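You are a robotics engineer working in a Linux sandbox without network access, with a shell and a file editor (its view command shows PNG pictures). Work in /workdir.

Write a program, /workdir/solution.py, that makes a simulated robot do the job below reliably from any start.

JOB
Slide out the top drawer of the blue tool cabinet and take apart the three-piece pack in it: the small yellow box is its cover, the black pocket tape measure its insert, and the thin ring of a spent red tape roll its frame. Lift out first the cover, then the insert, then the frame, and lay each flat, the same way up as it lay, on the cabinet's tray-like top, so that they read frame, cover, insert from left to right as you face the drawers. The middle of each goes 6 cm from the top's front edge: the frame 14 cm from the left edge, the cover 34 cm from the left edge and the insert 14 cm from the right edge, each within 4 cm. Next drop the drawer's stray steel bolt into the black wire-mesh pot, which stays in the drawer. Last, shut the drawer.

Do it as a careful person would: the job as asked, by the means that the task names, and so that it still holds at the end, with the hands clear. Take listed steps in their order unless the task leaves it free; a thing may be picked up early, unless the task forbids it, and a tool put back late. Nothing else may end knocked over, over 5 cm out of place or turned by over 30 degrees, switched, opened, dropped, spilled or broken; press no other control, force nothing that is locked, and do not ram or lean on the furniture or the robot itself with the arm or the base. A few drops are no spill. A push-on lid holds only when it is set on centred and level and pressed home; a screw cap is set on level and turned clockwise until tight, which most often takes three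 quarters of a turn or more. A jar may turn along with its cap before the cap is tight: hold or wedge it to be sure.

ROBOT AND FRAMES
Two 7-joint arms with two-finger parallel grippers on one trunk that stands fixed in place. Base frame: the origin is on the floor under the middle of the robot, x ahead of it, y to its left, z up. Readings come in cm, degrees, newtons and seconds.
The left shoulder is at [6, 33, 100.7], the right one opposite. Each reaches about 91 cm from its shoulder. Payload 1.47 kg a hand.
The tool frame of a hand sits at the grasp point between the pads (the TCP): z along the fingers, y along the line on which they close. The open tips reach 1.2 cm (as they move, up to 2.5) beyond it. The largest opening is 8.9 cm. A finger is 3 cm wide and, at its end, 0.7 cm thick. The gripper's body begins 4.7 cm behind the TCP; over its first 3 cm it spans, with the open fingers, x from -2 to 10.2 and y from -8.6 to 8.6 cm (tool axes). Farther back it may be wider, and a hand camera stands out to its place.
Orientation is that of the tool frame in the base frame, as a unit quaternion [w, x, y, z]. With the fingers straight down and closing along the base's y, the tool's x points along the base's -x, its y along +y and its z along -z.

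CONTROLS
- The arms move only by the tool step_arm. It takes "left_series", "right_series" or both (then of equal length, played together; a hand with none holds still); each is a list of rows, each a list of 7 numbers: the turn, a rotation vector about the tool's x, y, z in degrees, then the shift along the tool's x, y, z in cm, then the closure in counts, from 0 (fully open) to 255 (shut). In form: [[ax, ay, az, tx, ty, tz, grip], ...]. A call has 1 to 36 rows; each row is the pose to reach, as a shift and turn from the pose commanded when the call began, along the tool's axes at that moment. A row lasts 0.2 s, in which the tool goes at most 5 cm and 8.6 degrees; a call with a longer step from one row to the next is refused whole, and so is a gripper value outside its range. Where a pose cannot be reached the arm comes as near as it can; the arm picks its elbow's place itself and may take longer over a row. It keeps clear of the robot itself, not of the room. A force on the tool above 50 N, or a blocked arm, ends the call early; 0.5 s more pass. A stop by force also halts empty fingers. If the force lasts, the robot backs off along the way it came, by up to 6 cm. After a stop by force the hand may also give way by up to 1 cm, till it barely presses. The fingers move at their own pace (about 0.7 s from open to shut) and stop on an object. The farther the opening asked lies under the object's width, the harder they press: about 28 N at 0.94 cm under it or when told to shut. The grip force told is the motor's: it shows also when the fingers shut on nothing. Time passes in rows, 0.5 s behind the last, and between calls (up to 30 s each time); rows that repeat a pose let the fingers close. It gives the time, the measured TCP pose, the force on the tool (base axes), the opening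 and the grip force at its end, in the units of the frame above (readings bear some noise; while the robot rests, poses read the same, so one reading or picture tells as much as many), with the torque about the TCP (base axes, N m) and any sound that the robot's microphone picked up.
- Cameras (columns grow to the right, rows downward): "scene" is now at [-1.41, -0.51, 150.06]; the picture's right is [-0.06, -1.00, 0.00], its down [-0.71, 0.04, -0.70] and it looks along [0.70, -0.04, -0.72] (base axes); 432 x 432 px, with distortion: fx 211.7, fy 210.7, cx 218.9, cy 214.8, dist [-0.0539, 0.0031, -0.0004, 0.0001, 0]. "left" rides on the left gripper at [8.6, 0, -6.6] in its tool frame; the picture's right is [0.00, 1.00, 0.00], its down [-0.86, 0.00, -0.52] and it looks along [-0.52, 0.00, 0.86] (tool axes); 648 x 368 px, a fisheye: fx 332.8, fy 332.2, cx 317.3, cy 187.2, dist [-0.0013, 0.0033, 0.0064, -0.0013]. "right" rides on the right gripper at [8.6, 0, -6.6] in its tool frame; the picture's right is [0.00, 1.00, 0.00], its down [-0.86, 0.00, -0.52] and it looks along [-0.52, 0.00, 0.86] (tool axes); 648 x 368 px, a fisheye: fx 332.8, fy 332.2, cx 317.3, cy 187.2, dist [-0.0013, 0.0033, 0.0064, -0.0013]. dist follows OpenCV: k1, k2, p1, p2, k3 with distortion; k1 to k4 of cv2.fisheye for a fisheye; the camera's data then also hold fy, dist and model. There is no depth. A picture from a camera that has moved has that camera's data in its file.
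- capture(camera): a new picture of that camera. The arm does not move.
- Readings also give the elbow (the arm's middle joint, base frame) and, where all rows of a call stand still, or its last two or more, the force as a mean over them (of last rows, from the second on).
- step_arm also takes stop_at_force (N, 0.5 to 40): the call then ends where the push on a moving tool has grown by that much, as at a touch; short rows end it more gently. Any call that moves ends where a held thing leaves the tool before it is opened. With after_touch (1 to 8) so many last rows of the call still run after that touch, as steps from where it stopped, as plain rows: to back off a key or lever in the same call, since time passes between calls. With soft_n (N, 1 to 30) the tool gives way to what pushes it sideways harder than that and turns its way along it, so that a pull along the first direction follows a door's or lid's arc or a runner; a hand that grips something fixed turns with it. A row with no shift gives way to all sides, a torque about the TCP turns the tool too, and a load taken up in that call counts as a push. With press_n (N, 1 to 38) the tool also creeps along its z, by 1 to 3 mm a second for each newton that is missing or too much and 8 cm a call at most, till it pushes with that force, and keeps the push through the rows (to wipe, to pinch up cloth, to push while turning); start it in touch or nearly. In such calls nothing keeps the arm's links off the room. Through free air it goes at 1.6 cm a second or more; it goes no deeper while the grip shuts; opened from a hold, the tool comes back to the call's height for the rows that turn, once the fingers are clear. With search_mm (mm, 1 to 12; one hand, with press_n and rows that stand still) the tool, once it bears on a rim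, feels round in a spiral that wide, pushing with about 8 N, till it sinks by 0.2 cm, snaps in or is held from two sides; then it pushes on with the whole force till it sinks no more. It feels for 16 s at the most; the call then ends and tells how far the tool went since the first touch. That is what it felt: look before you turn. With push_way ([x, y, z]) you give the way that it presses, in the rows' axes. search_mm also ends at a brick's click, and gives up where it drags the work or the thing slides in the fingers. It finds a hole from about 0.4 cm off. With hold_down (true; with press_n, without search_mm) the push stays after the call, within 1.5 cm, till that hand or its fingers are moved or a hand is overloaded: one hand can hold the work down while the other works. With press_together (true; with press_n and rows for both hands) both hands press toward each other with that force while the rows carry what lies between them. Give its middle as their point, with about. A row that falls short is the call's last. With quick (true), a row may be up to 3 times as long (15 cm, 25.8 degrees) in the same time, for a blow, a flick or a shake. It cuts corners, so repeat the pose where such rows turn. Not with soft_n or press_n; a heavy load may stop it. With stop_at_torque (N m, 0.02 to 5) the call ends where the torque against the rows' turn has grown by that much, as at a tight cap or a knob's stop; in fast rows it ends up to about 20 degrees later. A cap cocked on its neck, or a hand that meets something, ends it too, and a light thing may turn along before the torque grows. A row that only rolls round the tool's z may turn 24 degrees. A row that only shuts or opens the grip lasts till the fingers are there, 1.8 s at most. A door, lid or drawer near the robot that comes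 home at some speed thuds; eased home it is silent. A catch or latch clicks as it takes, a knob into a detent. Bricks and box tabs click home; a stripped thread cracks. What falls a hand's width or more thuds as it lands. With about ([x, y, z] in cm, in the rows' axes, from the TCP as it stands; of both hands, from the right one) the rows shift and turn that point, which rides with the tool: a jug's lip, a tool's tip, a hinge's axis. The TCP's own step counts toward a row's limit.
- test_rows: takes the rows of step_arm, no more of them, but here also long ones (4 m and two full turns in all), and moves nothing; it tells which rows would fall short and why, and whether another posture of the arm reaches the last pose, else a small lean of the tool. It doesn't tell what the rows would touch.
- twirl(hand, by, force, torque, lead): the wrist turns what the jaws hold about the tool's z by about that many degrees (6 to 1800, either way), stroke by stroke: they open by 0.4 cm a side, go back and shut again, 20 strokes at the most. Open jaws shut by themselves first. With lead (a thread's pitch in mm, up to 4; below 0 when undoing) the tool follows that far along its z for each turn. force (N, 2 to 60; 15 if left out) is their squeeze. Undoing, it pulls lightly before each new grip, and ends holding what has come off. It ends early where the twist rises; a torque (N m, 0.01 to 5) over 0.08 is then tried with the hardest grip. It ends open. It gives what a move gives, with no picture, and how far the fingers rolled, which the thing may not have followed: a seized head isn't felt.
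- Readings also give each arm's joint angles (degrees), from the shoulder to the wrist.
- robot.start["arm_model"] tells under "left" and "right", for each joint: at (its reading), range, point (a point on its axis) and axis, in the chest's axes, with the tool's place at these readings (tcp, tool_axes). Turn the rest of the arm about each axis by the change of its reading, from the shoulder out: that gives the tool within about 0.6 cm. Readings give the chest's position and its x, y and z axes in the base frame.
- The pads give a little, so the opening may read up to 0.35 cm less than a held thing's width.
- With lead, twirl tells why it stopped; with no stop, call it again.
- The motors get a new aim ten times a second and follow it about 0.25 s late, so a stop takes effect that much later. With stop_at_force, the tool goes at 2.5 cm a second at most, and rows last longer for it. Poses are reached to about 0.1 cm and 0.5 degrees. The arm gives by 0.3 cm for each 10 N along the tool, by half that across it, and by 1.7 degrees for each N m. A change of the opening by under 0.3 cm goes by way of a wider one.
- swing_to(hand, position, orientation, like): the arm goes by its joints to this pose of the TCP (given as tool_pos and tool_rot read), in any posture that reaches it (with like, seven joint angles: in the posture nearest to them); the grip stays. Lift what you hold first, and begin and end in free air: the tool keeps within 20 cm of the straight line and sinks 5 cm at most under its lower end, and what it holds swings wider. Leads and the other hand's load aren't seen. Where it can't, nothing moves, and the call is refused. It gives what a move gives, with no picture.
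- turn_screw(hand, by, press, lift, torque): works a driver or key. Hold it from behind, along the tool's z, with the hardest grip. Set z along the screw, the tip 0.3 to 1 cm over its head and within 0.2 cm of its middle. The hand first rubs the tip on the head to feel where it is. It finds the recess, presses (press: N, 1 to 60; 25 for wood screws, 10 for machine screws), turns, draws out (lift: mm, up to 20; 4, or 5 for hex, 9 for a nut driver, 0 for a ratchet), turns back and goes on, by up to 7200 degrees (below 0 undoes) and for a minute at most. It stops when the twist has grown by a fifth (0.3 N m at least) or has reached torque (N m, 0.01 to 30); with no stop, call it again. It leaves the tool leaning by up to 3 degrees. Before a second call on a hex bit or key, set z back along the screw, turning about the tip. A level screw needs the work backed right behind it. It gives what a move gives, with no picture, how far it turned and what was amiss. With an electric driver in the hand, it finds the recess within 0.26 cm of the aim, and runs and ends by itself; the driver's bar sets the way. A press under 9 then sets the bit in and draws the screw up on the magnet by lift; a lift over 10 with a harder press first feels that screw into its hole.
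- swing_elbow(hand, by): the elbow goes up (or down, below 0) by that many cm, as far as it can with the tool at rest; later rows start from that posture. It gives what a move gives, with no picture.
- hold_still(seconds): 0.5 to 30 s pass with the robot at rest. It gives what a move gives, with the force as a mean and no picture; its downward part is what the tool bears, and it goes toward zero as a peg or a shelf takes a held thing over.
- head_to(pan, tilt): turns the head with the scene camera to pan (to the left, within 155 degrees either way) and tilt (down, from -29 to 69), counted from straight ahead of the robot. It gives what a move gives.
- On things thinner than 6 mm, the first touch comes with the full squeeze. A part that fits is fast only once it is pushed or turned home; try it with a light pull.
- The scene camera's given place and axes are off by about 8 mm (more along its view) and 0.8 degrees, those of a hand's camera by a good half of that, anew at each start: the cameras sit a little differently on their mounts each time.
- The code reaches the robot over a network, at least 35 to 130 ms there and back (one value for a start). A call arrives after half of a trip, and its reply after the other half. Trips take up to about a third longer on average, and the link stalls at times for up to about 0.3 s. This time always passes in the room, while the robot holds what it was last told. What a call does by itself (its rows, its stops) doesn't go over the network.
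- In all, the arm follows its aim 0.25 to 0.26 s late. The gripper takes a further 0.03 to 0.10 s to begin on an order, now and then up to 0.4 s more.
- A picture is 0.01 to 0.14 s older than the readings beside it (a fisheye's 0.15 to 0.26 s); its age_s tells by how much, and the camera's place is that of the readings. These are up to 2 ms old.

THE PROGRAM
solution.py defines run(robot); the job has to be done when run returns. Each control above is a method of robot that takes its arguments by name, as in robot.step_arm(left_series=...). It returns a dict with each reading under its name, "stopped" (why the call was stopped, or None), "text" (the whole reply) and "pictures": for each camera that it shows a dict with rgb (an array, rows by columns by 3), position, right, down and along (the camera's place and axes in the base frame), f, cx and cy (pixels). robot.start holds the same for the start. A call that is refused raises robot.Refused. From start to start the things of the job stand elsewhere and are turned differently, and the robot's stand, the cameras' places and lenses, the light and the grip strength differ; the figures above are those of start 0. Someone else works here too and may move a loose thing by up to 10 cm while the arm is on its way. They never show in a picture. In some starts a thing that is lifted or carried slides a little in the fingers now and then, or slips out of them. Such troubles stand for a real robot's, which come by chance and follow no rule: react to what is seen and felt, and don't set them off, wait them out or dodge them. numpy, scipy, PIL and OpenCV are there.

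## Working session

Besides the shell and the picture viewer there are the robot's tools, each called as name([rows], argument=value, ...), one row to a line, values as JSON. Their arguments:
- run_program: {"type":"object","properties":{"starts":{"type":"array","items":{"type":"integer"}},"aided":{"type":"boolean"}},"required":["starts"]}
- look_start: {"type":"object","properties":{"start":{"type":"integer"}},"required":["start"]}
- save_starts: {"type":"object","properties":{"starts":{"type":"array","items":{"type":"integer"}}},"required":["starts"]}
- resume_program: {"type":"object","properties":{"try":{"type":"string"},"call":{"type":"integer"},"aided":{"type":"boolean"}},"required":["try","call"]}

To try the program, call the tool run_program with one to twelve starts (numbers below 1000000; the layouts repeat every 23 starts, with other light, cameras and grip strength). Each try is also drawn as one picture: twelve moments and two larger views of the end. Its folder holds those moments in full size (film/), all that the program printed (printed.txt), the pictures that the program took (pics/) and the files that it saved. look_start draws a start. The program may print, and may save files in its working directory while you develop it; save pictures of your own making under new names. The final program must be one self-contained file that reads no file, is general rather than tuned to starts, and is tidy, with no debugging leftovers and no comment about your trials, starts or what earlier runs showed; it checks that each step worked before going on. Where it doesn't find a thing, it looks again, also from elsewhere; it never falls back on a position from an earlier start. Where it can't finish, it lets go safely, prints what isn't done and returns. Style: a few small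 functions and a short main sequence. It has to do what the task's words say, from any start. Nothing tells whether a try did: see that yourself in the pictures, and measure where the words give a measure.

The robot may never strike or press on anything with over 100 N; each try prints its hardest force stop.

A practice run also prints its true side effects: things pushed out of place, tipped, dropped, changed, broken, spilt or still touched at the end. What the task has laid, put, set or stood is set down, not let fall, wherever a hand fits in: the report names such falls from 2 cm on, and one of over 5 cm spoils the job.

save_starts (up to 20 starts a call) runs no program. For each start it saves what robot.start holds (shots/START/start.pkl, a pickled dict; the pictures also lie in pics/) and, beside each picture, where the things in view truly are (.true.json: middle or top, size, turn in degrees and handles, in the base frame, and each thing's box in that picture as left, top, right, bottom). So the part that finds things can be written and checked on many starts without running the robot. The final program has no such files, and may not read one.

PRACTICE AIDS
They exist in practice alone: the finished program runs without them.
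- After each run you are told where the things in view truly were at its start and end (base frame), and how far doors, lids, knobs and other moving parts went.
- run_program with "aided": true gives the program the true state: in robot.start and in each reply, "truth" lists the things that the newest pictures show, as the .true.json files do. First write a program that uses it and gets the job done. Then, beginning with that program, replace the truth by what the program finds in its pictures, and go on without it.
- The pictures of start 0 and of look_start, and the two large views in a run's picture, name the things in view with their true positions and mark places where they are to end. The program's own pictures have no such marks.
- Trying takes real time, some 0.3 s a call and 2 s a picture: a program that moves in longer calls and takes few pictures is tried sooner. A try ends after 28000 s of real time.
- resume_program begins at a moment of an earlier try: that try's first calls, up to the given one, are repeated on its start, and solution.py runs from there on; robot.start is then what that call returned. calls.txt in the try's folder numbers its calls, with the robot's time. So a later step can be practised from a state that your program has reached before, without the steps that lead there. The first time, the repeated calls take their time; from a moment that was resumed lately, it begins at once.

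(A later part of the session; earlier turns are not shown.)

```bash
cd /workdir; cat dev/lg.sh; dev/lg.sh 036_start0 "does not hold the frame" 14 2 2 | cut -c1-260
```

```text
#!/bin/sh
# lg.sh run pattern before after
grep -m${5:-1} -B${3:-8} -A${4:-2} "$2" /workdir/runs/$1/log.txt | grep -v "see marker" | sed 's/  */ /g; s/top\[[^]]*\]//; s/mar\[[^]]*\]//; s/; the commanded pose.*//; s/(1 is at the shoulder)//; s/err \[[^]]*\] F/F/' | cut -c1-${W:-190}
 see bolt [-22.88 -21.75 81.9 334.4 ] 0.61 err [-0.03 -0.06 0. -1.88]
 plan cost 15.0 room 1.55 open 8.9 [ 7.04 20. 98.1 -0. 15. 0. ] 0.3 s
70 t154.3 move left [-23.3 -0.2 103.5 -0. 15. 0. ] F [0.6, 0.2, 0.0] gap 8.76 J [ 26 -8 12 118 -8 59 41] 
71 t157.1 move left [-23.3 -0.2 92. -0. 15. 0. ] F [0.8, 0.7, 0.8] gap 8.75 J [ 25 -2 13 131 -14 40 47] 
72 VIEW 9 D 37.93 D37.5 cov[7.1,-0.0,96.0,-179.7,0.0]  ins[5.9,-20.0,96.0,-179.7,0.0] fra[-23.5,-0.2,81.9,-179.7,0.0] bol[-22.8,-21.7,81.9,156.3,0.0] pot[-8.0,-23.0,81.9,79.3,0.0] 
 see frame [-23.38 -0.2 81.9 0. ] 0.78 err [ 0.17 -0. 0. 0. ]
 plan cost 15.0 room 1.55 open 8.9 [ 7.04 20. 98.1 -0. 15. 0. ] 0.3 s
74 t159.0 move left [-23.3 -0.2 92. -0. 15. 0. ] F [0.0, 0.1, -0.4] gap 8.77 J [ 25 -2 13 131 -14 39 48] 
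75 t162.6 move left [-23.3 -0.2 86.8 -0. 15. 0. ] F [-0.7, -0.4, 0.3] gap 8.69 J [ 25 4 13 134 -20 31 53] 4 
76 t166.0 move left [-23.3 -0.2 84. -0. 15. 0. ] F [0.0, -0.2, -0.3] gap 8.76 J [ 25 7 12 135 -22 28 56] 4 
77 t167.6 grip left 0.0 err F [-1.1, 1.4, 4.6] gap 7.38 J [ 25 7 12 135 -22 28 55] 
78 t169.6 grip left 8.9 err F [-0.1, -0.2, 0.7] gap 8.86 J [ 25 7 12 135 -22 28 55] 
79 t172.4 move left [-23.3 -0.2 92. -0. 15. 0. ] F [-0.3, 0.4, -0.2] gap 8.86 J [ 24 -1 14 131 -14 40 48] 
80 t174.8 move left [-23.3 -0.3 103.5 0. 14.9 0.1] F [1.0, 0.2, -0.3] gap 8.86 J [ 25 -8 13 118 -9 58 42] 
PRINT Setback: the hand does not hold the frame
82 t176.6 move left [-27.4 -0.2 105.5 0. 28. 0. ] F [-0.7, 1.2, 0.2] gap 8.86 J [ 26 -22 18 132 -16 50 52] 
83 VIEW 10 D 37.93 D37.5 cov[7.1,-0.0,96.0,-179.7,0.0]  ins[5.9,-20.0,96.0,-179.7,0.0] fra[-23.4,-0.2,81.9,-179.7,0.0] bol[-22.8,-21.7,81.9,156.3,0.0] pot[-8.0,-23.0,81.9,79.3,0.0] 
--
 see bolt [-22.83 -21.75 81.9 335.6 ] 0.72 err [ 0.02 -0.06 0. -0.68]
 plan cost 16.5 room 1.55 open 8.9 [ 7.19 20. 98.1 0. 15. 0. ] 0.4 s
86 t180.4 move left [-23.2 -0.1 103.5 -15. 15. 0. ] F [0.0, 0.4, -0.1] gap 8.86 J [ 28 -9 8 120 -5 55 23] 
87 t183.1 move left [-23.2 -0.1 92. -15. 15. 0. ] F [-0.2, 1.0, -0.5] gap 8.86 J [ 27 -3 9 133 -8 36 27] 
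88 VIEW 11 D 37.93 D37.5 cov[7.1,-0.0,96.0,-179.7,0.0]  ins[5.9,-20.0,96.0,-179.7,0.0] fra[-23.4,-0.2,81.9,-179.7,0.0] bol[-22.8,-21.7,81.9,156.3,0.0] pot[-8.0,-23.0,81.9,79.3,0.0] 
 see frame [-23.28 -0.1 81.9 0. ] 0.77 err [0.17 0.09 0. 0. ]
 plan cost 16.5 room 1.55 open 8.9 [ 7.19 20. 98.1 0. 15. 0. ] 1.0 s
91 t185.9 move left [-23.2 -0.1 92. -15. 15. 0. ] F [0.0, 0.3, -0.3] gap 8.86 J [ 27 -3 9 133 -8 36 28] 
92 t189.5 move left [-23.2 -0.1 86.8 -15. 15. 0. ] F [-0.2, 0.0, -0.1] gap 8.86 J [ 27 3 9 136 -12 28 31] 4 
93 t193.1 move left [-23.2 -0.1 84. -15. 15. 0. ] F [0.0, 0.1, -0.4] gap 8.86 J [ 27 7 9 137 -16 23 34] 4 
94 t194.7 grip left 0.0 err F [-0.4, 1.1, 5.7] gap 7.29 J [ 27 7 9 137 -15 23 33] 
95 t196.7 grip left 8.8 err F [-0.2, 1.1, -0.3] gap 8.79 J [ 27 6 9 137 -15 23 33] 
96 t199.4 move left [-23.2 -0.1 92. -15. 15. 0. ] F [-0.3, -0.3, 0.0] gap 8.79 J [ 27 -2 10 133 -9 36 28] 
97 t201.8 move left [-23.2 -0.2 103.5 -15.2 15. 0.3] F [-0.9, -0.1, 0.2] gap 8.79 J [ 27 -10 10 120 -5 56 24] 
PRINT Setback: the hand does not hold the frame
99 t204.3 move left [-27.3 -0.1 105.5 0. 28. 0. ] F [-0.7, 0.1, -1.1] gap 8.79 J [ 25 -22 19 132 -15 50 51] 
100 VIEW 12 D 37.93 D37.5 cov[7.1,-0.0,96.0,-179.7,0.0]  ins[5.9,-20.0,96.0,-179.7,0.0] fra[-23.2,-0.2,81.9,179.3,0.0] bol[-22.8,-21.7,81.9,156.3,0.0] pot[-8.0,-23.0,81.9,79.3,0.0] 
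```

```bash
cd /workdir; ls runs/036_start0 | head; ls runs/036_start0/pics | head -5; tail -15 runs/036_start0/printed.txt | cut -c1-300; grep -h "grip left 0.0\|grip right 0.0" runs/036_start*/log.txt | awk '{for(i=1;i<=NF;i++) if($i=="gap") print $(i+1)}' | tr '\n' ' '
```

```text
calls.txt
film
film.png
log.txt
pics
printed.txt
solution.py
v01.pkl
v02.pkl
v03.pkl
000_left.json
000_left.png
000_right.json
000_right.png
000_scene.json
Setback: the hand does not hold the frame
Setback: the hand does not hold the frame
Setback: the hand does not hold the frame
Setback: the hand does not hold the frame
Setback: the hand does not hold the frame
Setback: the hand does not hold the frame
Setback: the hand does not hold the frame
Setback: the hand does not hold the frame
Setback: the hand does not hold the frame
Setback: the hand does not hold the frame
Setback: the hand does not hold the frame
Setback: the hand does not hold the frame
Setback: the hand does not hold the frame
Setback: the hand does not hold the frame
Not done: lay out the frame; drop the bolt into the pot; check the pieces; shut the drawer; check the pieces once more; take the hands clear
2.32 6.01 4.61 7.38 7.29 7.3 0.02 7.31 7.41 7.35 7.29 7.34 7.36 7.39 7.41 7.24 7.3 7.28 7.22 7.34 7.37 7.35 7.23 2.38 5.99 4.59 7.52 7.49 7.51 7.44 7.47 7.56 7.59 7.54 7.46 7.53 7.45 7.47 7.5 7.43 7.46 7.49 7.5 7.52 7.6 7.51 2.38 5.99 4.61 7.52 7.48 0.0 7.34 7.46 7.49 7.5 7.36 7.36 7.43 7.46 7.48 7.34 7.39 7.46 7.47 7.33 7.48 7.5 7.31 2.37 5.99 4.58 7.39 7.35 7.32 7.24 0.62 7.35 7.3 7.37 7.37 7.41 7.29 7.29 7.34 7.27 7.35 7.45 7.37 7.36 7.36 7.4 
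```

```bash
cd /workdir; cat src/a_head.py src/b_see.py
```

```text
"""Unpack the tool cabinet's top drawer: lay out the pack, drop the bolt in the pot, shut the drawer.

Lengths are in cm, angles in degrees. The work is done in the cabinet's frame: its origin is on the
floor under the middle of the top's front edge, x points into the cabinet, y to the left and z up.
A place is [x, y, z of the foot, yaw]. A hand pose is [x, y, z, yaw, pitch, roll]: at zero angles
the fingers point down and close along y, with the camera on the far side.
"""
from collections import namedtuple
from contextlib import contextmanager
from dataclasses import dataclass, replace
from itertools import product

import cv2
import numpy as np
from scipy.ndimage import map_coordinates
from scipy.spatial.transform import Rotation

# The cabinet: its top with the raised rim, and the top drawer.
TOP_DEPTH, TOP_WIDTH, RIM_WIDTH = 46.0, 68.0, 1.2
TRAY_Z, RIM_Z, RAIL_Z = 96.0, 97.0, 93.1
FLOOR_Z, WALL_Z, PANEL_Z, HANDLE_Z = 81.9, 90.3, 93.0, 91.6
DRAWER_WIDTH, DRAWER_TRAVEL, PANEL_THICKNESS, HANDLE_DEPTH = 60.0, 37.5, 2.0, 3.3
PACK_Z = FLOOR_Z + 2.6  # the cover rests at this height, on the insert

# The middle of each piece goes this far from the front edge, and to this y.
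FROM_FRONT = 6.0
GOAL_Y = {"cover": TOP_WIDTH / 2 - 34, "insert": 14 - TOP_WIDTH / 2, "frame": TOP_WIDTH / 2 - 14}

# The robot.
WIDE_OPEN = 8.89
SAFE_Z = 103.5  # at this height a hand and its load clear the cabinet and all on it
WRIST_REACH = 62.5
DRAWER_SPOT = (0, -12)  # the arm nearer to this spot works the drawer and takes the bolt
TOP_VIEW = (-22, 0, 120, 0, 50, 0)  # a hand pose that shows the front of the top
LENS = np.array([8.66, 0, -6.68])
LENS_AXES = np.array([[0, 1, 0], [-0.8557, 0, -0.5175], [-0.5175, 0, 0.8557]])
FINGER_EDGES = [  # the outline of an open finger as its hand's camera sees it, in tool axes
    ((-1.5, 4.47, -1.2), (-1.5, 4.47, 0.9)), ((-1.3, 4.43, 1.1), (1.2, 4.43, 1.1)),
    ((1.5, 4.64, 1.09), (1.5, 5.09, 1.09)), ((1.5, 5.17, 1.1), (1.5, 5.17, -0.4)),
    ((1.5, 5.28, -0.7), (1.5, 5.28, -2.4))]


class Setback(Exception):
    """A step did not work."""


# ---------------------------------------------------------------- shapes

def spin(yaw):
    return Rotation.from_euler("z", yaw, degrees=True).as_matrix()


def attitude(pose):
    return Rotation.from_euler("ZYX", [pose[3], -pose[4], pose[5] + 180], degrees=True).as_matrix()


def wrap(angle, period=360):
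    return (angle + period / 2) % period - period / 2


def around(place, reach):
    """The x and y ranges of a square area."""
    return [(middle - reach, middle + reach) for middle in place[:2]]


def outline_distance(x, y, yaw, length, width, corner, offset=0.0):
    """Signed distance from a turned rectangle with rounded corners, negative inside."""
    cos, sin = np.cos(np.radians(yaw)), np.sin(np.radians(yaw))
    a = np.abs(cos * x + sin * y - offset) - length / 2 + corner
    b = np.abs(cos * y - sin * x) - width / 2 + corner
    return np.hypot(np.maximum(a, 0), np.maximum(b, 0)) + np.minimum(np.maximum(a, b), 0) - corner


@dataclass(frozen=True)
class Mark:
    """A level outline on a thing, within which a tint is stronger than around it."""
    tint: str
    height: float
    outline: tuple  # length, width, corner radius and, optionally, offset along the length
    weight: float = 1.0
    edge: float = 0.5  # the width of the strips compared on either side
    line: float = 0.0  # if set, the mark is only a line of this width along the outline


@dataclass(frozen=True, order=True)
class Grip:
    """How a thing is held."""
    opening: float  # of the fingers, on the way down
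    width: float  # of the thing, between the pads
    tips: float  # the fingertips' height over its foot
    slack: float = 0.0  # how far along it the pads may be from its middle
    aside: float = 0.0  # how far from its middle they close, if they pinch only one wall of it


@dataclass
class Thing:
    """An upright prism, and how it is recognised and held."""
    size: tuple  # length, width, height
    corner: float = 0.0
    marks: tuple = ()
    least_score: float = 0.0
    yaws: range = range(1)
    grips: tuple = ()
    supports: tuple = (FLOOR_Z,)  # the heights at which it may lie
    headed: bool = False  # whether its yaw points to a head
    place: np.ndarray = None

    def adopt(self, posture, place):
        vars(self).update(vars(posture), place=place)

    def distance(self, points):
        x, y, z = (points - self.place[:3]).T
        aside = outline_distance(x, y, self.place[3], *self.size[:2], self.corner)
        above = np.maximum(z - self.size[2], -z)
        outside = np.hypot(np.maximum(aside, 0), np.maximum(above, 0))
        return outside + np.minimum(np.maximum(aside, above), 0)

    def corners(self, margin=0.0):
        """Points round the foot and the top, this far outside the thing."""
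        angles = np.radians(np.arange(15, 360, 30))
        outward = np.c_[np.cos(angles), np.sin(angles)]
        ring = np.sign(outward) * (np.divide(self.size[:2], 2) - self.corner) + outward * (self.corner + margin)
        return self.place[:3] + np.array([[*xy, z] for xy in ring for z in (0, self.size[2])]) @ spin(self.place[3]).T


def block(xs, ys, zs):
    return Thing((np.ptp(xs), np.ptp(ys), np.ptp(zs)), place=np.array([np.mean(xs), np.mean(ys), min(zs), 0]))


def catalogue():
    """The loose things, in the order in which they are looked for, each in the postures that it may have."""
    box, ring, hoop = (8.5, 6, 0.4), (8.05, 8.05, 4.02), (7.8, 7.8, 3.9)
    cover = Mark("yellow", 2.8, box), Mark("yellow", 0.2, box, 0.5)
    insert = Mark("red", 2.6, (1.7, 1.7, 0.85, 1.05), 0.5), Mark("olive", 2.1, (5.8, 4.6, 1.0), 0.5)
    frame = Mark("red", 2, ring, line=0.5), Mark("red", 0.2, ring, 0.5, line=0.5)
    marker = Mark("white", 1, (7.5, 1.9, 0.2), edge=1),
    pot = Mark("wiry", 9.7, hoop, line=0.3), Mark("wiry", 0.3, hoop, line=0.3)
    bolt = Mark("shiny", 0.8, (5.1, 1.1, 0.2, -0.35), 0.8, 0.6), Mark("shiny", 1.4, (1, 1.7, 0.4, 2.55), 0.25, 0.6)
    bolt_on_end = Mark("shiny", 5.7, (1.1, 1.1, 0.55), 0.6, 1), Mark("shiny", 0.6, (1.7, 1.7, 0.85), 0.4, 1)
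    frame_grips = Grip(WIDE_OPEN, 8.5, 0.4), Grip(3.5, 0.7, 0.5, aside=4.05)
    in_or_out = FLOOR_Z, TRAY_Z
    return {
        "cover": [Thing((8.5, 6, 3), 0.4, cover, 0.5, range(0, 180, 10), [Grip(8.8, 6, 0.6, 2)], (*in_or_out, PACK_Z))],
        "insert": [Thing((5.8, 4.6, 2.6), 1.0, insert, 0.38, range(0, 360, 10), [Grip(5.22, 4.6, 1.25)], in_or_out)],
        "frame": [Thing((8.5, 8.5, 2), 4.25, frame, 0.3, grips=frame_grips, supports=in_or_out)],
        "marker": [Thing((17.5, 2, 1.9), 0.5, marker, 0.5, range(0, 180, 10))],
        "pot": [Thing((8, 8, 9.8), 4.0, pot, 0.4)],
        "bolt": [Thing((5.8, 2, 1.7), 0.3, bolt, 0.53, range(0, 360, 10), [Grip(3, 1.1, 0.1, 1.4)], headed=True),
                 Thing((2, 2, 5.8), 1.0, bolt_on_end, 0.62, grips=[Grip(4.5, 1.1, 3)])],
    }


def cabinet_top():
    """The dark mat within the blue rim."""
    mat = (TOP_DEPTH - 2 * RIM_WIDTH, TOP_WIDTH - 2 * RIM_WIDTH, 0)
    marks = Mark("blue", 0.5, mat, -1, edge=1.5), Mark("dark", 0.5, mat, 0.5, edge=3)
    return Thing((TOP_DEPTH, TOP_WIDTH, 1), 0, marks, 0.2, range(-72, 73, 3))


def glint():
    """Any part of the bolt, whether it lies, leans or stands."""
    return Thing((1.2, 1.2, 1), 0.6, (Mark("shiny", 1, (1.2, 1.2, 0.6), edge=1.2),), 0.62)


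# ---------------------------------------------------------------- seeing

def project(lens, position, axes, points):
    """The pixels at which a camera sees the points."""
    x, y, z = np.moveaxis((points - position) @ axes.T, -1, 0)
    radius, k = np.hypot(x, y) + 1e-9, lens["dist"]
    if lens["model"] == "fisheye":
        angle = np.minimum(np.arctan2(radius, z), 1.5)
        bent = angle * np.polyval([k[3], k[2], k[1], k[0], 1], angle ** 2)
    else:
        slope = np.minimum(radius / np.maximum(z, 1e-3), 2.5)
        bent = slope * np.polyval([k[4], k[1], k[0], 1], slope ** 2)
    return np.stack([lens["f"] * x * bent / radius + lens["cx"], lens["fy"] * y * bent / radius + lens["cy"]], -1)


def lens_error(picture):
    """How far a hand camera is off its given place, in its own axes, judged by the open fingertips."""
    light = np.log(cv2.GaussianBlur(picture["rgb"].max(2).astype(np.float32), (0, 0), 0.8) + 10)
    edges = [np.linspace(a, b, max(5, int(4 * np.linalg.norm(np.subtract(a, b))) + 2)) for a, b in FINGER_EDGES]
    points, onward = np.vstack([e[1:-1] for e in edges]), np.vstack([e[2:] for e in edges])

    def contrast(shifts, side):
        here, there = (project(picture, LENS, LENS_AXES, p * [1, side, 1]) for p in (points, onward))
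        across = 1.5 * side * (there - here)[:, ::-1] * [1, -1] / np.linalg.norm(there - here, axis=1)[:, None]
        pixels = project(picture, LENS + shifts[:, None], LENS_AXES, points * [1, side, 1])
        outer, inner = (map_coordinates(light, (pixels + step).T[::-1], order=1, mode="nearest")
                        for step in (across, -across))
        return np.tanh((outer - inner) / 0.4).mean(0)

    best = np.zeros(3)
    for span, count in ((1.3, 19), (0.2, 9), (0.05, 7)):
        shifts = best + np.array(list(product(np.linspace(-span, span, count), repeat=3)))
        best = shifts[np.argmax(contrast(shifts, 1) + contrast(shifts, -1))]
    return LENS_AXES @ best


def tints(rgb):
    """For each tint that marks something, how strongly every pixel shows it, from 0 to 1."""
    r, g, b = cv2.split(cv2.GaussianBlur(rgb.astype(np.float32), (0, 0), 0.6))
    light = np.log((r + g + b) / 3 + 8)
    surround = np.log(cv2.medianBlur(rgb.mean(2).astype(np.uint8), 51).astype(np.float32) + 8)
    typical = np.median(light)
    strengths = {
        "yellow": ((np.minimum(r, g) - b) / (g + 20) - 0.12) / 0.2,
        "red": ((r - np.maximum(g, b)) / (r + 15) - 0.14) / 0.14,
        "olive": ((g - (r + b) / 2) / (g + 10) + 0.1) / 0.25,
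        "blue": ((b - r) / (b + 10) - 0.05) / 0.25 - np.maximum(g - b, 0) / 5,
        "light": light / 6,
        "dark": (90 - np.max([r, g, b], 0)) / 40,
        "white": (np.log(np.min([r, g, b], 0) + 8) - typical - 0.4) / 0.4,
        "shiny": (light - surround - 0.05) / 0.4,
        "wiry": cv2.morphologyEx(light, cv2.MORPH_TOPHAT, np.ones((9, 9))) / 0.2,
    }
    return {name: np.clip(strength, 0, 1) for name, strength in strengths.items()}


class View:
    """A picture, with its camera's place in the cabinet's frame."""

    def __init__(self, picture, origin, heading, error=(0, 0, 0)):
        axes = np.array([picture["right"], picture["down"], picture["along"]])
        self.lens, self.tints = picture, tints(picture["rgb"])
        self.position = (picture["position"] + np.dot(error, axes) - origin) @ spin(heading)
        self.axes = axes @ spin(heading)
        self.hidden = np.zeros(picture["rgb"].shape[:2], np.uint8)

    def pixels(self, points):
        return project(self.lens, self.position, self.axes, points).astype(np.float32)

    def hide(self, points):
        """Disregard the part of the picture that these points span."""
        cv2.fillConvexPoly(self.hidden, cv2.convexHull(self.pixels(points).astype(np.int32)), 1)

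    def from_above(self, tint, xs, ys, z):
        """A tint resampled on a level plane, with its usual value wherever it cannot be seen."""
        image = np.where(self.hidden, np.float32("nan"), self.tints[tint])
        pixels = self.pixels(np.stack(np.meshgrid(xs, ys, [z], indexing="ij"), -1)[:, :, 0])
        plan = cv2.remap(image, pixels, None, cv2.INTER_LINEAR, borderValue=np.nan)
        if z < RAIL_Z:  # the cabinet's top covers the back of the drawer
            x, _, height = self.position
            plan[xs > min(x - x * (height - z) / max(height - edge, 0.01) for edge in (RAIL_Z, RIM_Z)) - 0.5] = np.nan
        return np.nan_to_num(plan, nan=np.median(self.tints[tint]))


def stencil(mark, yaw, grid):
    """Weights that give the mean just inside a mark less the mean just outside it."""
    distance = outline_distance(grid[:, None], grid, yaw, *mark.outline)
    if mark.line:
        distance = np.abs(distance) - mark.line / 2
    inner, outer = (np.clip((mark.edge / 2 - np.abs(distance - middle)) / (grid[1] - grid[0]) + 0.5, 0, 1)
                    for middle in (-mark.edge / 2, mark.edge / 2))
    return (mark.weight * (inner / inner.sum() - outer / outer.sum())).astype(np.float32)


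def best_fit(view, thing, area, z, yaws, step):
    """The score and place of the best match for a thing whose middle lies within the area."""
    margin = int((np.hypot(*thing.marks[0].outline[:2]).clip(thing.size[1] + 3) / 2 + thing.marks[0].edge) / step)
    xs, ys = (low + step * np.arange(-margin, int((high - low) / step) + margin + 1) for low, high in area)
    plans = [view.from_above(mark.tint, xs, ys, z + mark.height) for mark in thing.marks]
    grid = step * np.arange(-margin, margin + 1)
    fits = []
    for yaw in yaws:
        scores = sum(cv2.matchTemplate(plan, stencil(mark, yaw, grid), cv2.TM_CCORR)
                     for plan, mark in zip(plans, thing.marks))
        i, j = np.unravel_index(scores.argmax(), scores.shape)
        fits.append((scores[i, j], np.array([xs[i + margin], ys[j + margin], z, yaw])))
    return max(fits, key=lambda fit: fit[0])


def is_reversed(view, place):
    """Whether a bolt's head, where the brightness changes most along its length, is at its other end."""
    patch = np.array([[[x, y, 0.9] for y in np.linspace(-1.1, 1.1, 12)] for x in np.linspace(1.5, 2.6, 7)])
    ends = (view.pixels(place[:3] + patch @ spin(place[3] + turn).T) for turn in (0, 180))
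    strips = (cv2.remap(view.tints["light"], end, None, cv2.INTER_LINEAR, None, cv2.BORDER_REPLICATE) for end in ends)
    this_end, other_end = (np.abs(np.diff(strip, axis=0)).mean() for strip in strips)
    return other_end > 1.4 * this_end


def locate(view, thing, levels, step=0.15):
    """The thing's place on one of the levels, each an area and a height; None if it is not seen."""
    fits = []
    for area, z in levels:
        score, (x, y, _, yaw) = best_fit(view, thing, area, z, thing.yaws, step)
        if score > 0.6 * thing.least_score:
            yaws = yaw + thing.yaws.step * np.linspace(-0.7, 0.7, 11) if len(thing.yaws) > 1 else [yaw]
            fits.append(best_fit(view, thing, around((x, y), 4 * step), z, yaws, step / 3))
    score, place = max(fits, key=lambda fit: fit[0], default=(0, None))
    if score < thing.least_score:
        return None
    if thing.headed and is_reversed(view, place):
        place[3] += 180
    return place
```

```bash
cd /workdir; cat src/c_arm.py src/d_plan.py
```

```text
# ---------------------------------------------------------------- moving

def tip_length(gap):
    """How far beyond the TCP the fingertips reach at this opening."""
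    return np.sqrt(5.5 ** 2 - (gap / 2 - 0.9) ** 2) - 3


def hand_parts(gap):
    """The hand as boxes in tool axes, each a list of its x, y and z ranges."""
    pad, tip = gap / 2, tip_length(gap)
    finger = [[(-1.5, 1.5), (pad, pad + 0.7), (tip - 1.1, tip)],
              [(-1.5, 1.5), (pad, pad + 1.2), (tip - 4.5, tip - 1.1)],
              [(-1.2, 1.2), (pad, pad + 2.4), (tip - 5.6, tip - 4)],
              [(-1, 1), (2, 5.3 + 0.4 * gap), (-9, -3.7 - 0.3 * gap)]]
    body = [[(-2.8, 2.8), (-5.3, 5.3), (-10, -4.7)], [(-3.7, 3.7), (-5, 5), (-20, -10)],
            [(-6, -3.5), (-2.5, 2.5), (-12.4, -8.6)], [(-10, 10), (-10, 10), (-24, -24)]]
    camera = [[(7.2, 10.6), (-1.4, 1.4), (-10.3, -6.6)], [(3.7, 7.2), (-1, 1), (-13, -9.5)]]
    return finger + [[x, (-y[1], -y[0]), z] for x, y, z in finger] + body + camera


def fill(parts):
    """Points throughout the boxes."""
    return np.array([point for part in parts
                     for point in product(*(np.linspace(a, b, min(7, 2 + int((b - a) / 1.2))) for a, b in part))])


def carried(points, pose):
    return pose[:3] + points @ attitude(pose).T


def raised(pose, by=None):
    """The pose lifted by so much, or else to the safe height."""
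    return pose + np.array([0, 0, max(0, SAFE_Z - pose[2]) if by is None else by, 0, 0, 0])


class Arm:
    """One arm and its hand, driven in the cabinet's frame."""

    def __init__(self, site, side):
        self.site, self.robot, self.side = site, site.robot, side
        self.sign = 1 if side == "right" else -1
        self.readings, self.opening, self.parked = site.robot.start, WIDE_OPEN, False
        self.way_out = None  # the pose through which the hand leaves a tight spot
        self.misses = []  # the poses that it has failed to reach or to grip at
        self.lens_error = lens_error(site.robot.start["pictures"][side])

    @property
    def shoulder(self):
        return self.site.local([6, -33 * self.sign, 100.7])

    @property
    def gap(self):
        return self.readings[self.side + "_finger_gap"]

    @property
    def pose(self):
        position = self.site.local(self.readings[self.side + "_tool_pos"])
        turn = Rotation.from_quat(np.roll(self.readings[self.side + "_tool_rot"], -1))
        yaw, pitch, roll = turn.as_euler("ZYX", degrees=True)
        return self.unwound([*position, yaw - self.site.heading, -pitch, wrap(roll - 180)])

    def bearing(self, point):
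        return np.degrees(np.arctan2(point[1] - self.shoulder[1], point[0] - self.shoulder[0]))

    def unwound(self, pose):
        """The pose with its yaw within half a turn of the arm's own direction, as the wrist joint needs it."""
        return np.array([*pose[:3], self.bearing(pose) + wrap(pose[3] - self.bearing(pose)), *pose[4:]], float)

    def within_reach(self, pose):
        """A quick estimate, from the wrist's distance to the shoulder and the turn of the last joint."""
        along = attitude(pose)[:, 2]
        flange = pose[:3] - 24.7 * along - self.shoulder
        aside = np.linalg.norm(np.cross(flange, along))
        return np.hypot(aside - 7.6, flange @ along) < WRIST_REACH and abs(pose[3] - self.bearing(pose)) < 140

    def rows(self, poses):
        here = self.pose
        back, closure = attitude(here).T, round(255 * (1 - self.opening / WIDE_OPEN))
        rows = [[*Rotation.from_matrix(back @ attitude(p)).as_rotvec(degrees=True), *back @ (p[:3] - here[:3]), closure]
                for p in poses]
        return {self.side + "_series": np.array(rows).tolist()}

    def can_follow(self, path):
        """Whether the arm's own controller expects to get through these poses."""
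        stops = [self.pose, *path]
        poses = [p for a, b in zip(stops, stops[1:]) for p in np.linspace(a, b, 4)[1:]]
        return "fall short" not in self.robot.test_rows(**self.rows(poses))["text"]

    @contextmanager
    def attempt(self, pose):
        """If what is done within fails, the pose stays noted as one to avoid."""
        self.misses.append(pose)
        yield
        self.misses.pop()

    def move(self, goal, pace=3.0, **limits):
        """Ease straight to the pose. With limits on the force, tell whether a touch ended the move."""
        goal, start = np.array(goal, float), self.pose
        count = int(max(np.linalg.norm(goal[:3] - start[:3]) / pace, np.abs(goal[3:] - start[3:]).sum() / 5)) + 2
        if count > 32:
            return self.move((start + goal) / 2, pace, **limits) or self.move(goal, pace, **limits)
        shares = (1 - np.cos(np.pi * np.minimum(np.arange(1, count + 3) / count, 1))) / 2
        self.readings = self.robot.step_arm(**self.rows(start + np.outer(shares, goal - start)), **limits)
        stopped, miss = self.readings["stopped"], np.abs(self.pose - goal)
        if stopped and "as much as was asked" in stopped:
            return True
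        if stopped or miss[:3].max() > 1.2 or miss[3:].max() > 5:
            raise Setback(f"the {self.side} hand did not get through: {stopped or 'out of reach'}")
        return False

    def shift(self, x=0.0, y=0.0, z=0.0, **options):
        return self.move(self.pose + [x, y, z, 0, 0, 0], **options)

    def grip(self, opening):
        """Ask the fingers for this opening, and tell the one that they reach."""
        self.opening = min(opening, WIDE_OPEN)
        self.readings = self.robot.step_arm(**self.rows([self.pose] * 4))
        return self.gap

    def rise(self):
        way_out, self.way_out = self.way_out, None
        if way_out is not None:
            self.move(way_out, pace=1)
        if self.pose[2] < SAFE_Z - 0.5:
            self.move(raised(self.pose), pace=2)

    def travel(self, goal):
        """Go up, across at a safe height, and down to the pose."""
        self.rise()
        with self.attempt(goal):
            self.move(raised(goal))
            if goal[2] < SAFE_Z:
                self.move(goal, pace=1.5)

    def swing(self, pose, like=None):
        """Go by the joints to the pose, by default with the elbow up and the wrist unwound."""
        bearing, turn = self.bearing(pose), spin(self.site.heading)
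        like = like or [0, 10, 0, 100, 0, 70, self.sign * wrap(bearing - pose[3])]
        self.readings = self.robot.swing_to(
            hand=self.side, position=(self.site.origin + turn @ pose[:3]).tolist(),
            orientation=np.roll(Rotation.from_matrix(turn @ attitude(pose)).as_quat(), 1).tolist(),
            like=np.add(like, [self.sign * (bearing + self.site.heading), 0, 0, 0, 0, 0, 0]).tolist())
        self.parked = False
        if self.readings["stopped"]:
            raise Setback(f"the {self.side} arm was stopped: {self.readings['stopped']}")

    def park(self):
        """Go up and aside, out of the other arm's and the head camera's way."""
        if not self.parked:
            self.rise()
            self.swing(np.array([*self.site.local([28, -44 * self.sign, 128]), -self.site.heading, 20, 0]))
            self.parked = True

    def view(self):
        """A new picture from the hand's camera, without the fingers."""
        picture = self.robot.capture(camera=self.side)["pictures"][self.side]
        view = View(picture, self.site.origin, self.site.heading, self.lens_error)
        for part in hand_parts(self.gap)[:8]:
            view.hide(carried(np.array(list(product(*np.add(part, [-0.15, 0.15])))), self.pose))
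        return view


class Site:
    """The robot, and what is known about the cabinet and the things."""

    def __init__(self, robot):
        self.robot, self.things = robot, {name: postures[0] for name, postures in catalogue().items()}
        self.origin, self.heading, self.pulled_out = np.zeros(3), 0.0, 0.0
        self.arms = [Arm(self, "right"), Arm(self, "left")]

    def local(self, point):
        return (point - self.origin) @ spin(self.heading)

    def centre_on(self, top):
        """Move the frame to the middle of the front edge of the top, found at this place."""
        self.origin = self.origin + spin(self.heading) @ (top[:3] * [1, 1, 0] - spin(top[3]) @ [TOP_DEPTH / 2, 0, 0])
        self.heading += top[3]

    def arm_for(self, x, y):
        """The arm nearer to this spot, brought out once the other one is parked."""
        near, far = sorted(self.arms, key=lambda arm: np.hypot(*(arm.shoulder[:2] - [x, y])))
        far.park()
        if near.parked:
            near.swing(np.array(TOP_VIEW))
        return near

    @property
    def panel_x(self):
        """Where the inner face of the drawer's front is."""
        return PANEL_THICKNESS - self.pulled_out

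    def levels(self, thing):
        """Where the thing's middle may be: areas of the drawer and of the top, each with a height."""
        inset = thing.size[1] / 2 - 0.6
        drawer = ((min(self.panel_x + inset, 5), 5), (inset - DRAWER_WIDTH / 2, DRAWER_WIDTH / 2 - inset))
        top = ((RIM_WIDTH, TOP_DEPTH / 2), (inset - TOP_WIDTH / 2, TOP_WIDTH / 2 - inset))
        insert = self.things["insert"].place
        areas = {FLOOR_Z: drawer, PACK_Z: drawer if insert is None else around(insert, 4), TRAY_Z: top}
        return [(areas[z], z) for z in thing.supports]

    def obstacles(self, *ignored):
        half, front = DRAWER_WIDTH / 2, -self.pulled_out - HANDLE_DEPTH
        fixed = [block((front, self.panel_x), (-35, 35), (0, PANEL_Z)),
                 block((0, RIM_WIDTH), (-35, 35), (RAIL_Z, RIM_Z)),
                 block((0, TOP_DEPTH), (-35, 35), (RAIL_Z, TRAY_Z - 1)),
                 *(block((front, TOP_DEPTH), (side * half, side * 35), (0, WALL_Z)) for side in (1, -1))]
        return fixed + [thing for name, thing in self.things.items() if name not in ignored and thing.place is not None]


# ---------------------------------------------------------------- planning

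# How the pads sit on a thing: their yaw, its skew from square, and their offsets from the thing's middle.
Hold = namedtuple("Hold", "grip yaw skew along across")


@dataclass
class Plan:
    """Poses for the hand, from above the thing down to it, and on to where it is let go."""
    cost: float
    grip: Grip
    path: list
    firm: bool = True  # whether the grip is good enough for carrying


def clearance(points, path, obstacles):
    """The least room that points riding on the hand have along the path, or a first value under zero."""
    room = np.inf
    for a, b in zip(path[::-1], path[-2::-1]):
        for pose in np.linspace(a, b, 4 + int(np.hypot(*(b - a)[:2]) / 4)):
            if pose[2] < SAFE_Z and room > 0:
                there = carried(points, pose)
                room = min(room, *(obstacle.distance(there).min() for obstacle in obstacles))
    return room


def choose(arm, plans, obstacles, load=()):
    """Of plans that come in rising order of cost, the best that is in reach and leaves room."""
    best, least, hands = None, np.inf, {}
    for plan in plans:
        if plan.cost >= least:
            break
        if all(map(arm.within_reach, plan.path)):
            if plan.grip not in hands:
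                hands[plan.grip] = np.array([*fill(hand_parts(plan.grip.opening)), *load])
            room = clearance(hands[plan.grip], plan.path, obstacles)
            misses = sum(all(np.abs(pose - miss) < [3, 3, 2, 10, 5, 5]) for pose in plan.path for miss in arm.misses)
            cost = plan.cost + 30 * max(0, 1.5 - room) + 40 * misses
            if room > 0.2 and cost < least and arm.can_follow([raised(arm.pose), *plan.path]):
                best, least = plan, cost
    if best is None:
        raise Setback("the hand finds no clear way")
    return best


def holds(name, thing):
    """Round things are held from any side, the others across their width, the small ones also askew or end to end."""
    turns = range(0, 360, 15 if thing.size[0] == thing.size[1] else 180)
    skews = (0,) if name == "cover" or len(turns) > 2 else (*range(-45, 46, 15), 90)
    return [Hold(grip, wrap(thing.place[3] + turn + skew), skew, along, across)
            for grip, turn, skew in product(thing.grips, turns, skews)
            for along in np.unique(grip.slack * np.linspace(-1, 1, 5)) for across in {-grip.aside, grip.aside}]


def pinch(arm, thing, hold, pitch, roll=0):
    """The grip and the pose that close the pads on a hold, with the fingertips never too low."""
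    grip, yaw, skew, along, across = hold
    opening = min(grip.opening + 5 * abs(np.sin(np.radians(skew))), WIDE_OPEN)
    width = thing.size[0] if skew == 90 else grip.width
    turn = attitude([0, 0, 0, yaw, pitch, roll])
    tips = np.array([[x, side * (gap / 2 + 0.7), tip_length(gap)]
                     for gap in np.linspace(opening, width, 3) for x in (-1.5, 1.5) for side in (-1, 1)])
    low_side = 1.5 * np.sin(np.radians(pitch))
    x, y, _ = thing.place[:3] + spin(yaw) @ [along + low_side, across, 0] - turn @ [0, 0, tip_length(width)]
    z = thing.place[2] + grip.tips - (tips @ turn[2]).min()
    return replace(grip, opening=opening), arm.unwound([x, y, z, yaw, pitch, roll])


def pinch_plans(arm, name, extra_cost=0):
    """Ways to pinch a thing in the drawer. All but a square grip on the bolt only serve to shift it."""
    thing, options = arm.site.things[name], []
    for hold, pitch, roll in product(holds(name, thing), range(-60, 61, 10), range(-16, 17, 8)):
        _, yaw, skew, along, _ = hold
        firm = name == "bolt" and abs(skew) <= 15 and abs(pitch) <= 10 and abs(along) < 1 and roll == 0
        cost = np.abs([skew, pitch, roll, along]) @ [0.4, 1, 3, 15] + 30 * (not firm) + 60 * bool(skew and roll)
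        head_rises = firm and abs(wrap(yaw - thing.place[3])) < 90  # if the hand has to be tilted over the pot
        options.append((cost + 12 * head_rises, firm, hold, pitch, roll))
    for cost, firm, *details in sorted(options):
        grip, grasp = pinch(arm, thing, *details)
        hover = grasp - [*(8 * attitude(grasp)[:, 2]), 0, 0, 0]
        yield Plan(extra_cost + cost, grip, [raised(hover), hover, grasp], firm)


def shift_plans(site, name, pinched):
    """Ways to bring a pinched thing to a more open spot in the drawer: along the floor, or else over the top."""
    thing, (above, hover, grasp) = site.things[name], pinched.path
    (xs, ys), _ = site.levels(thing)[0]
    spots = np.array(list(product(np.arange(*xs, 2), np.arange(*ys, 2), [FLOOR_Z])))
    room = np.min([other.distance(spots + [0, 0, z]) for other in site.obstacles(name) for z in (1, 12)], 0)
    shifts = spots[:, :2] - thing.place[:2]
    costs = np.linalg.norm(shifts, axis=1) - 4 * np.minimum(room, 10 + thing.size[1] / 2)
    for cost, high, i in sorted((cost + 15 * high, high, i) for i, cost in enumerate(costs) for high in (0, 1)):
        end = grasp + [*shifts[i], 0, 0, 0, 0]
        way = [hover, above, raised(end)] if high else [raised(grasp, 0.3), raised(end, 0.3)]
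        yield Plan(cost, pinched.grip, [grasp, *way, end, raised(end)])


def goal_place(name, thing, yaw):
    """Where a piece is laid: at its spot, but far enough in to lie clear of the rim."""
    overhang = -replace(thing, place=np.array([0, 0, 0, yaw])).corners()[:, 0].min()
    return np.array([max(FROM_FRONT, RIM_WIDTH + overhang + 1.7), GOAL_Y[name], TRAY_Z, yaw])


def piece_plans(arm, name):
    """Ways to lift a piece straight up and lay it down level; failing those, ways to pinch it."""
    piece = arm.site.things[name]
    in_drawer = piece.place[2] < RAIL_Z
    if not in_drawer or piece.corners()[:, 0].max() < -0.7:
        square = [hold for hold in holds(name, piece) if not hold.skew]
        weights = [1, 0.1, 0.2, 10, 10]
        options = [(np.abs([pitch, hold.yaw, end_yaw, hold.along, hold.across]) @ weights, hold, pitch, end_yaw)
                   for hold, pitch, end_yaw in product(square, range(0, 51, 5), range(-90, 91, 15))]
        for cost, hold, pitch, end_yaw in sorted(options):
            grip, grasp = pinch(arm, piece, hold, pitch)
            turn = end_yaw - hold.yaw
            position = goal_place(name, piece, piece.place[3] + turn)[:3] + spin(turn) @ (grasp[:3] - piece.place[:3])
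            release = arm.unwound([*position, end_yaw, pitch, 0])
            yield Plan(cost, grip, [raised(grasp), raised(grasp, 8), grasp, raised(grasp), raised(release, 4), release])
    if in_drawer:
        yield from pinch_plans(arm, name, extra_cost=120)


def drop_plans(arm, load, head):
    """Ways to hold the bolt low over the pot's mouth and in front of the top.

    Its points and the way to its head are given in tool axes. A raised head would catch on the opening fingers.
    """
    pot, (grip,), options = arm.site.things["pot"], arm.site.things["bolt"].grips, []
    for angles in product(range(-180, 180, 15), range(-45, 61, 15), range(-30, 31, 15)):
        turn = attitude([0, 0, 0, *angles])
        points = load @ turn.T
        spread = points - points.mean(0)
        back = max(0, pot.place[0] + spread[:, 0].max() + 0.6)
        span = np.hypot(spread[:, 0] - back, spread[:, 1]).max()
        position = pot.place[:3] + [-back, 0, pot.size[2] - spread[:, 2].min()] - points.mean(0)
        cost = 20 * span + 15 * back + 200 * max(0, turn[2] @ head - 0.2)
        cost += np.abs(np.subtract(angles, [arm.bearing(pot.place), 0, 0])) @ [0.05, 0.25, 0.5]
        options += [(cost + 4 * height, *position + [0, 0, height], *angles) for height in (1, 2, 4, 5, 6.5)]
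    for cost, *pose in sorted(options):
        pose = arm.unwound(pose)
        yield Plan(cost, grip, [raised(pose), pose])
```

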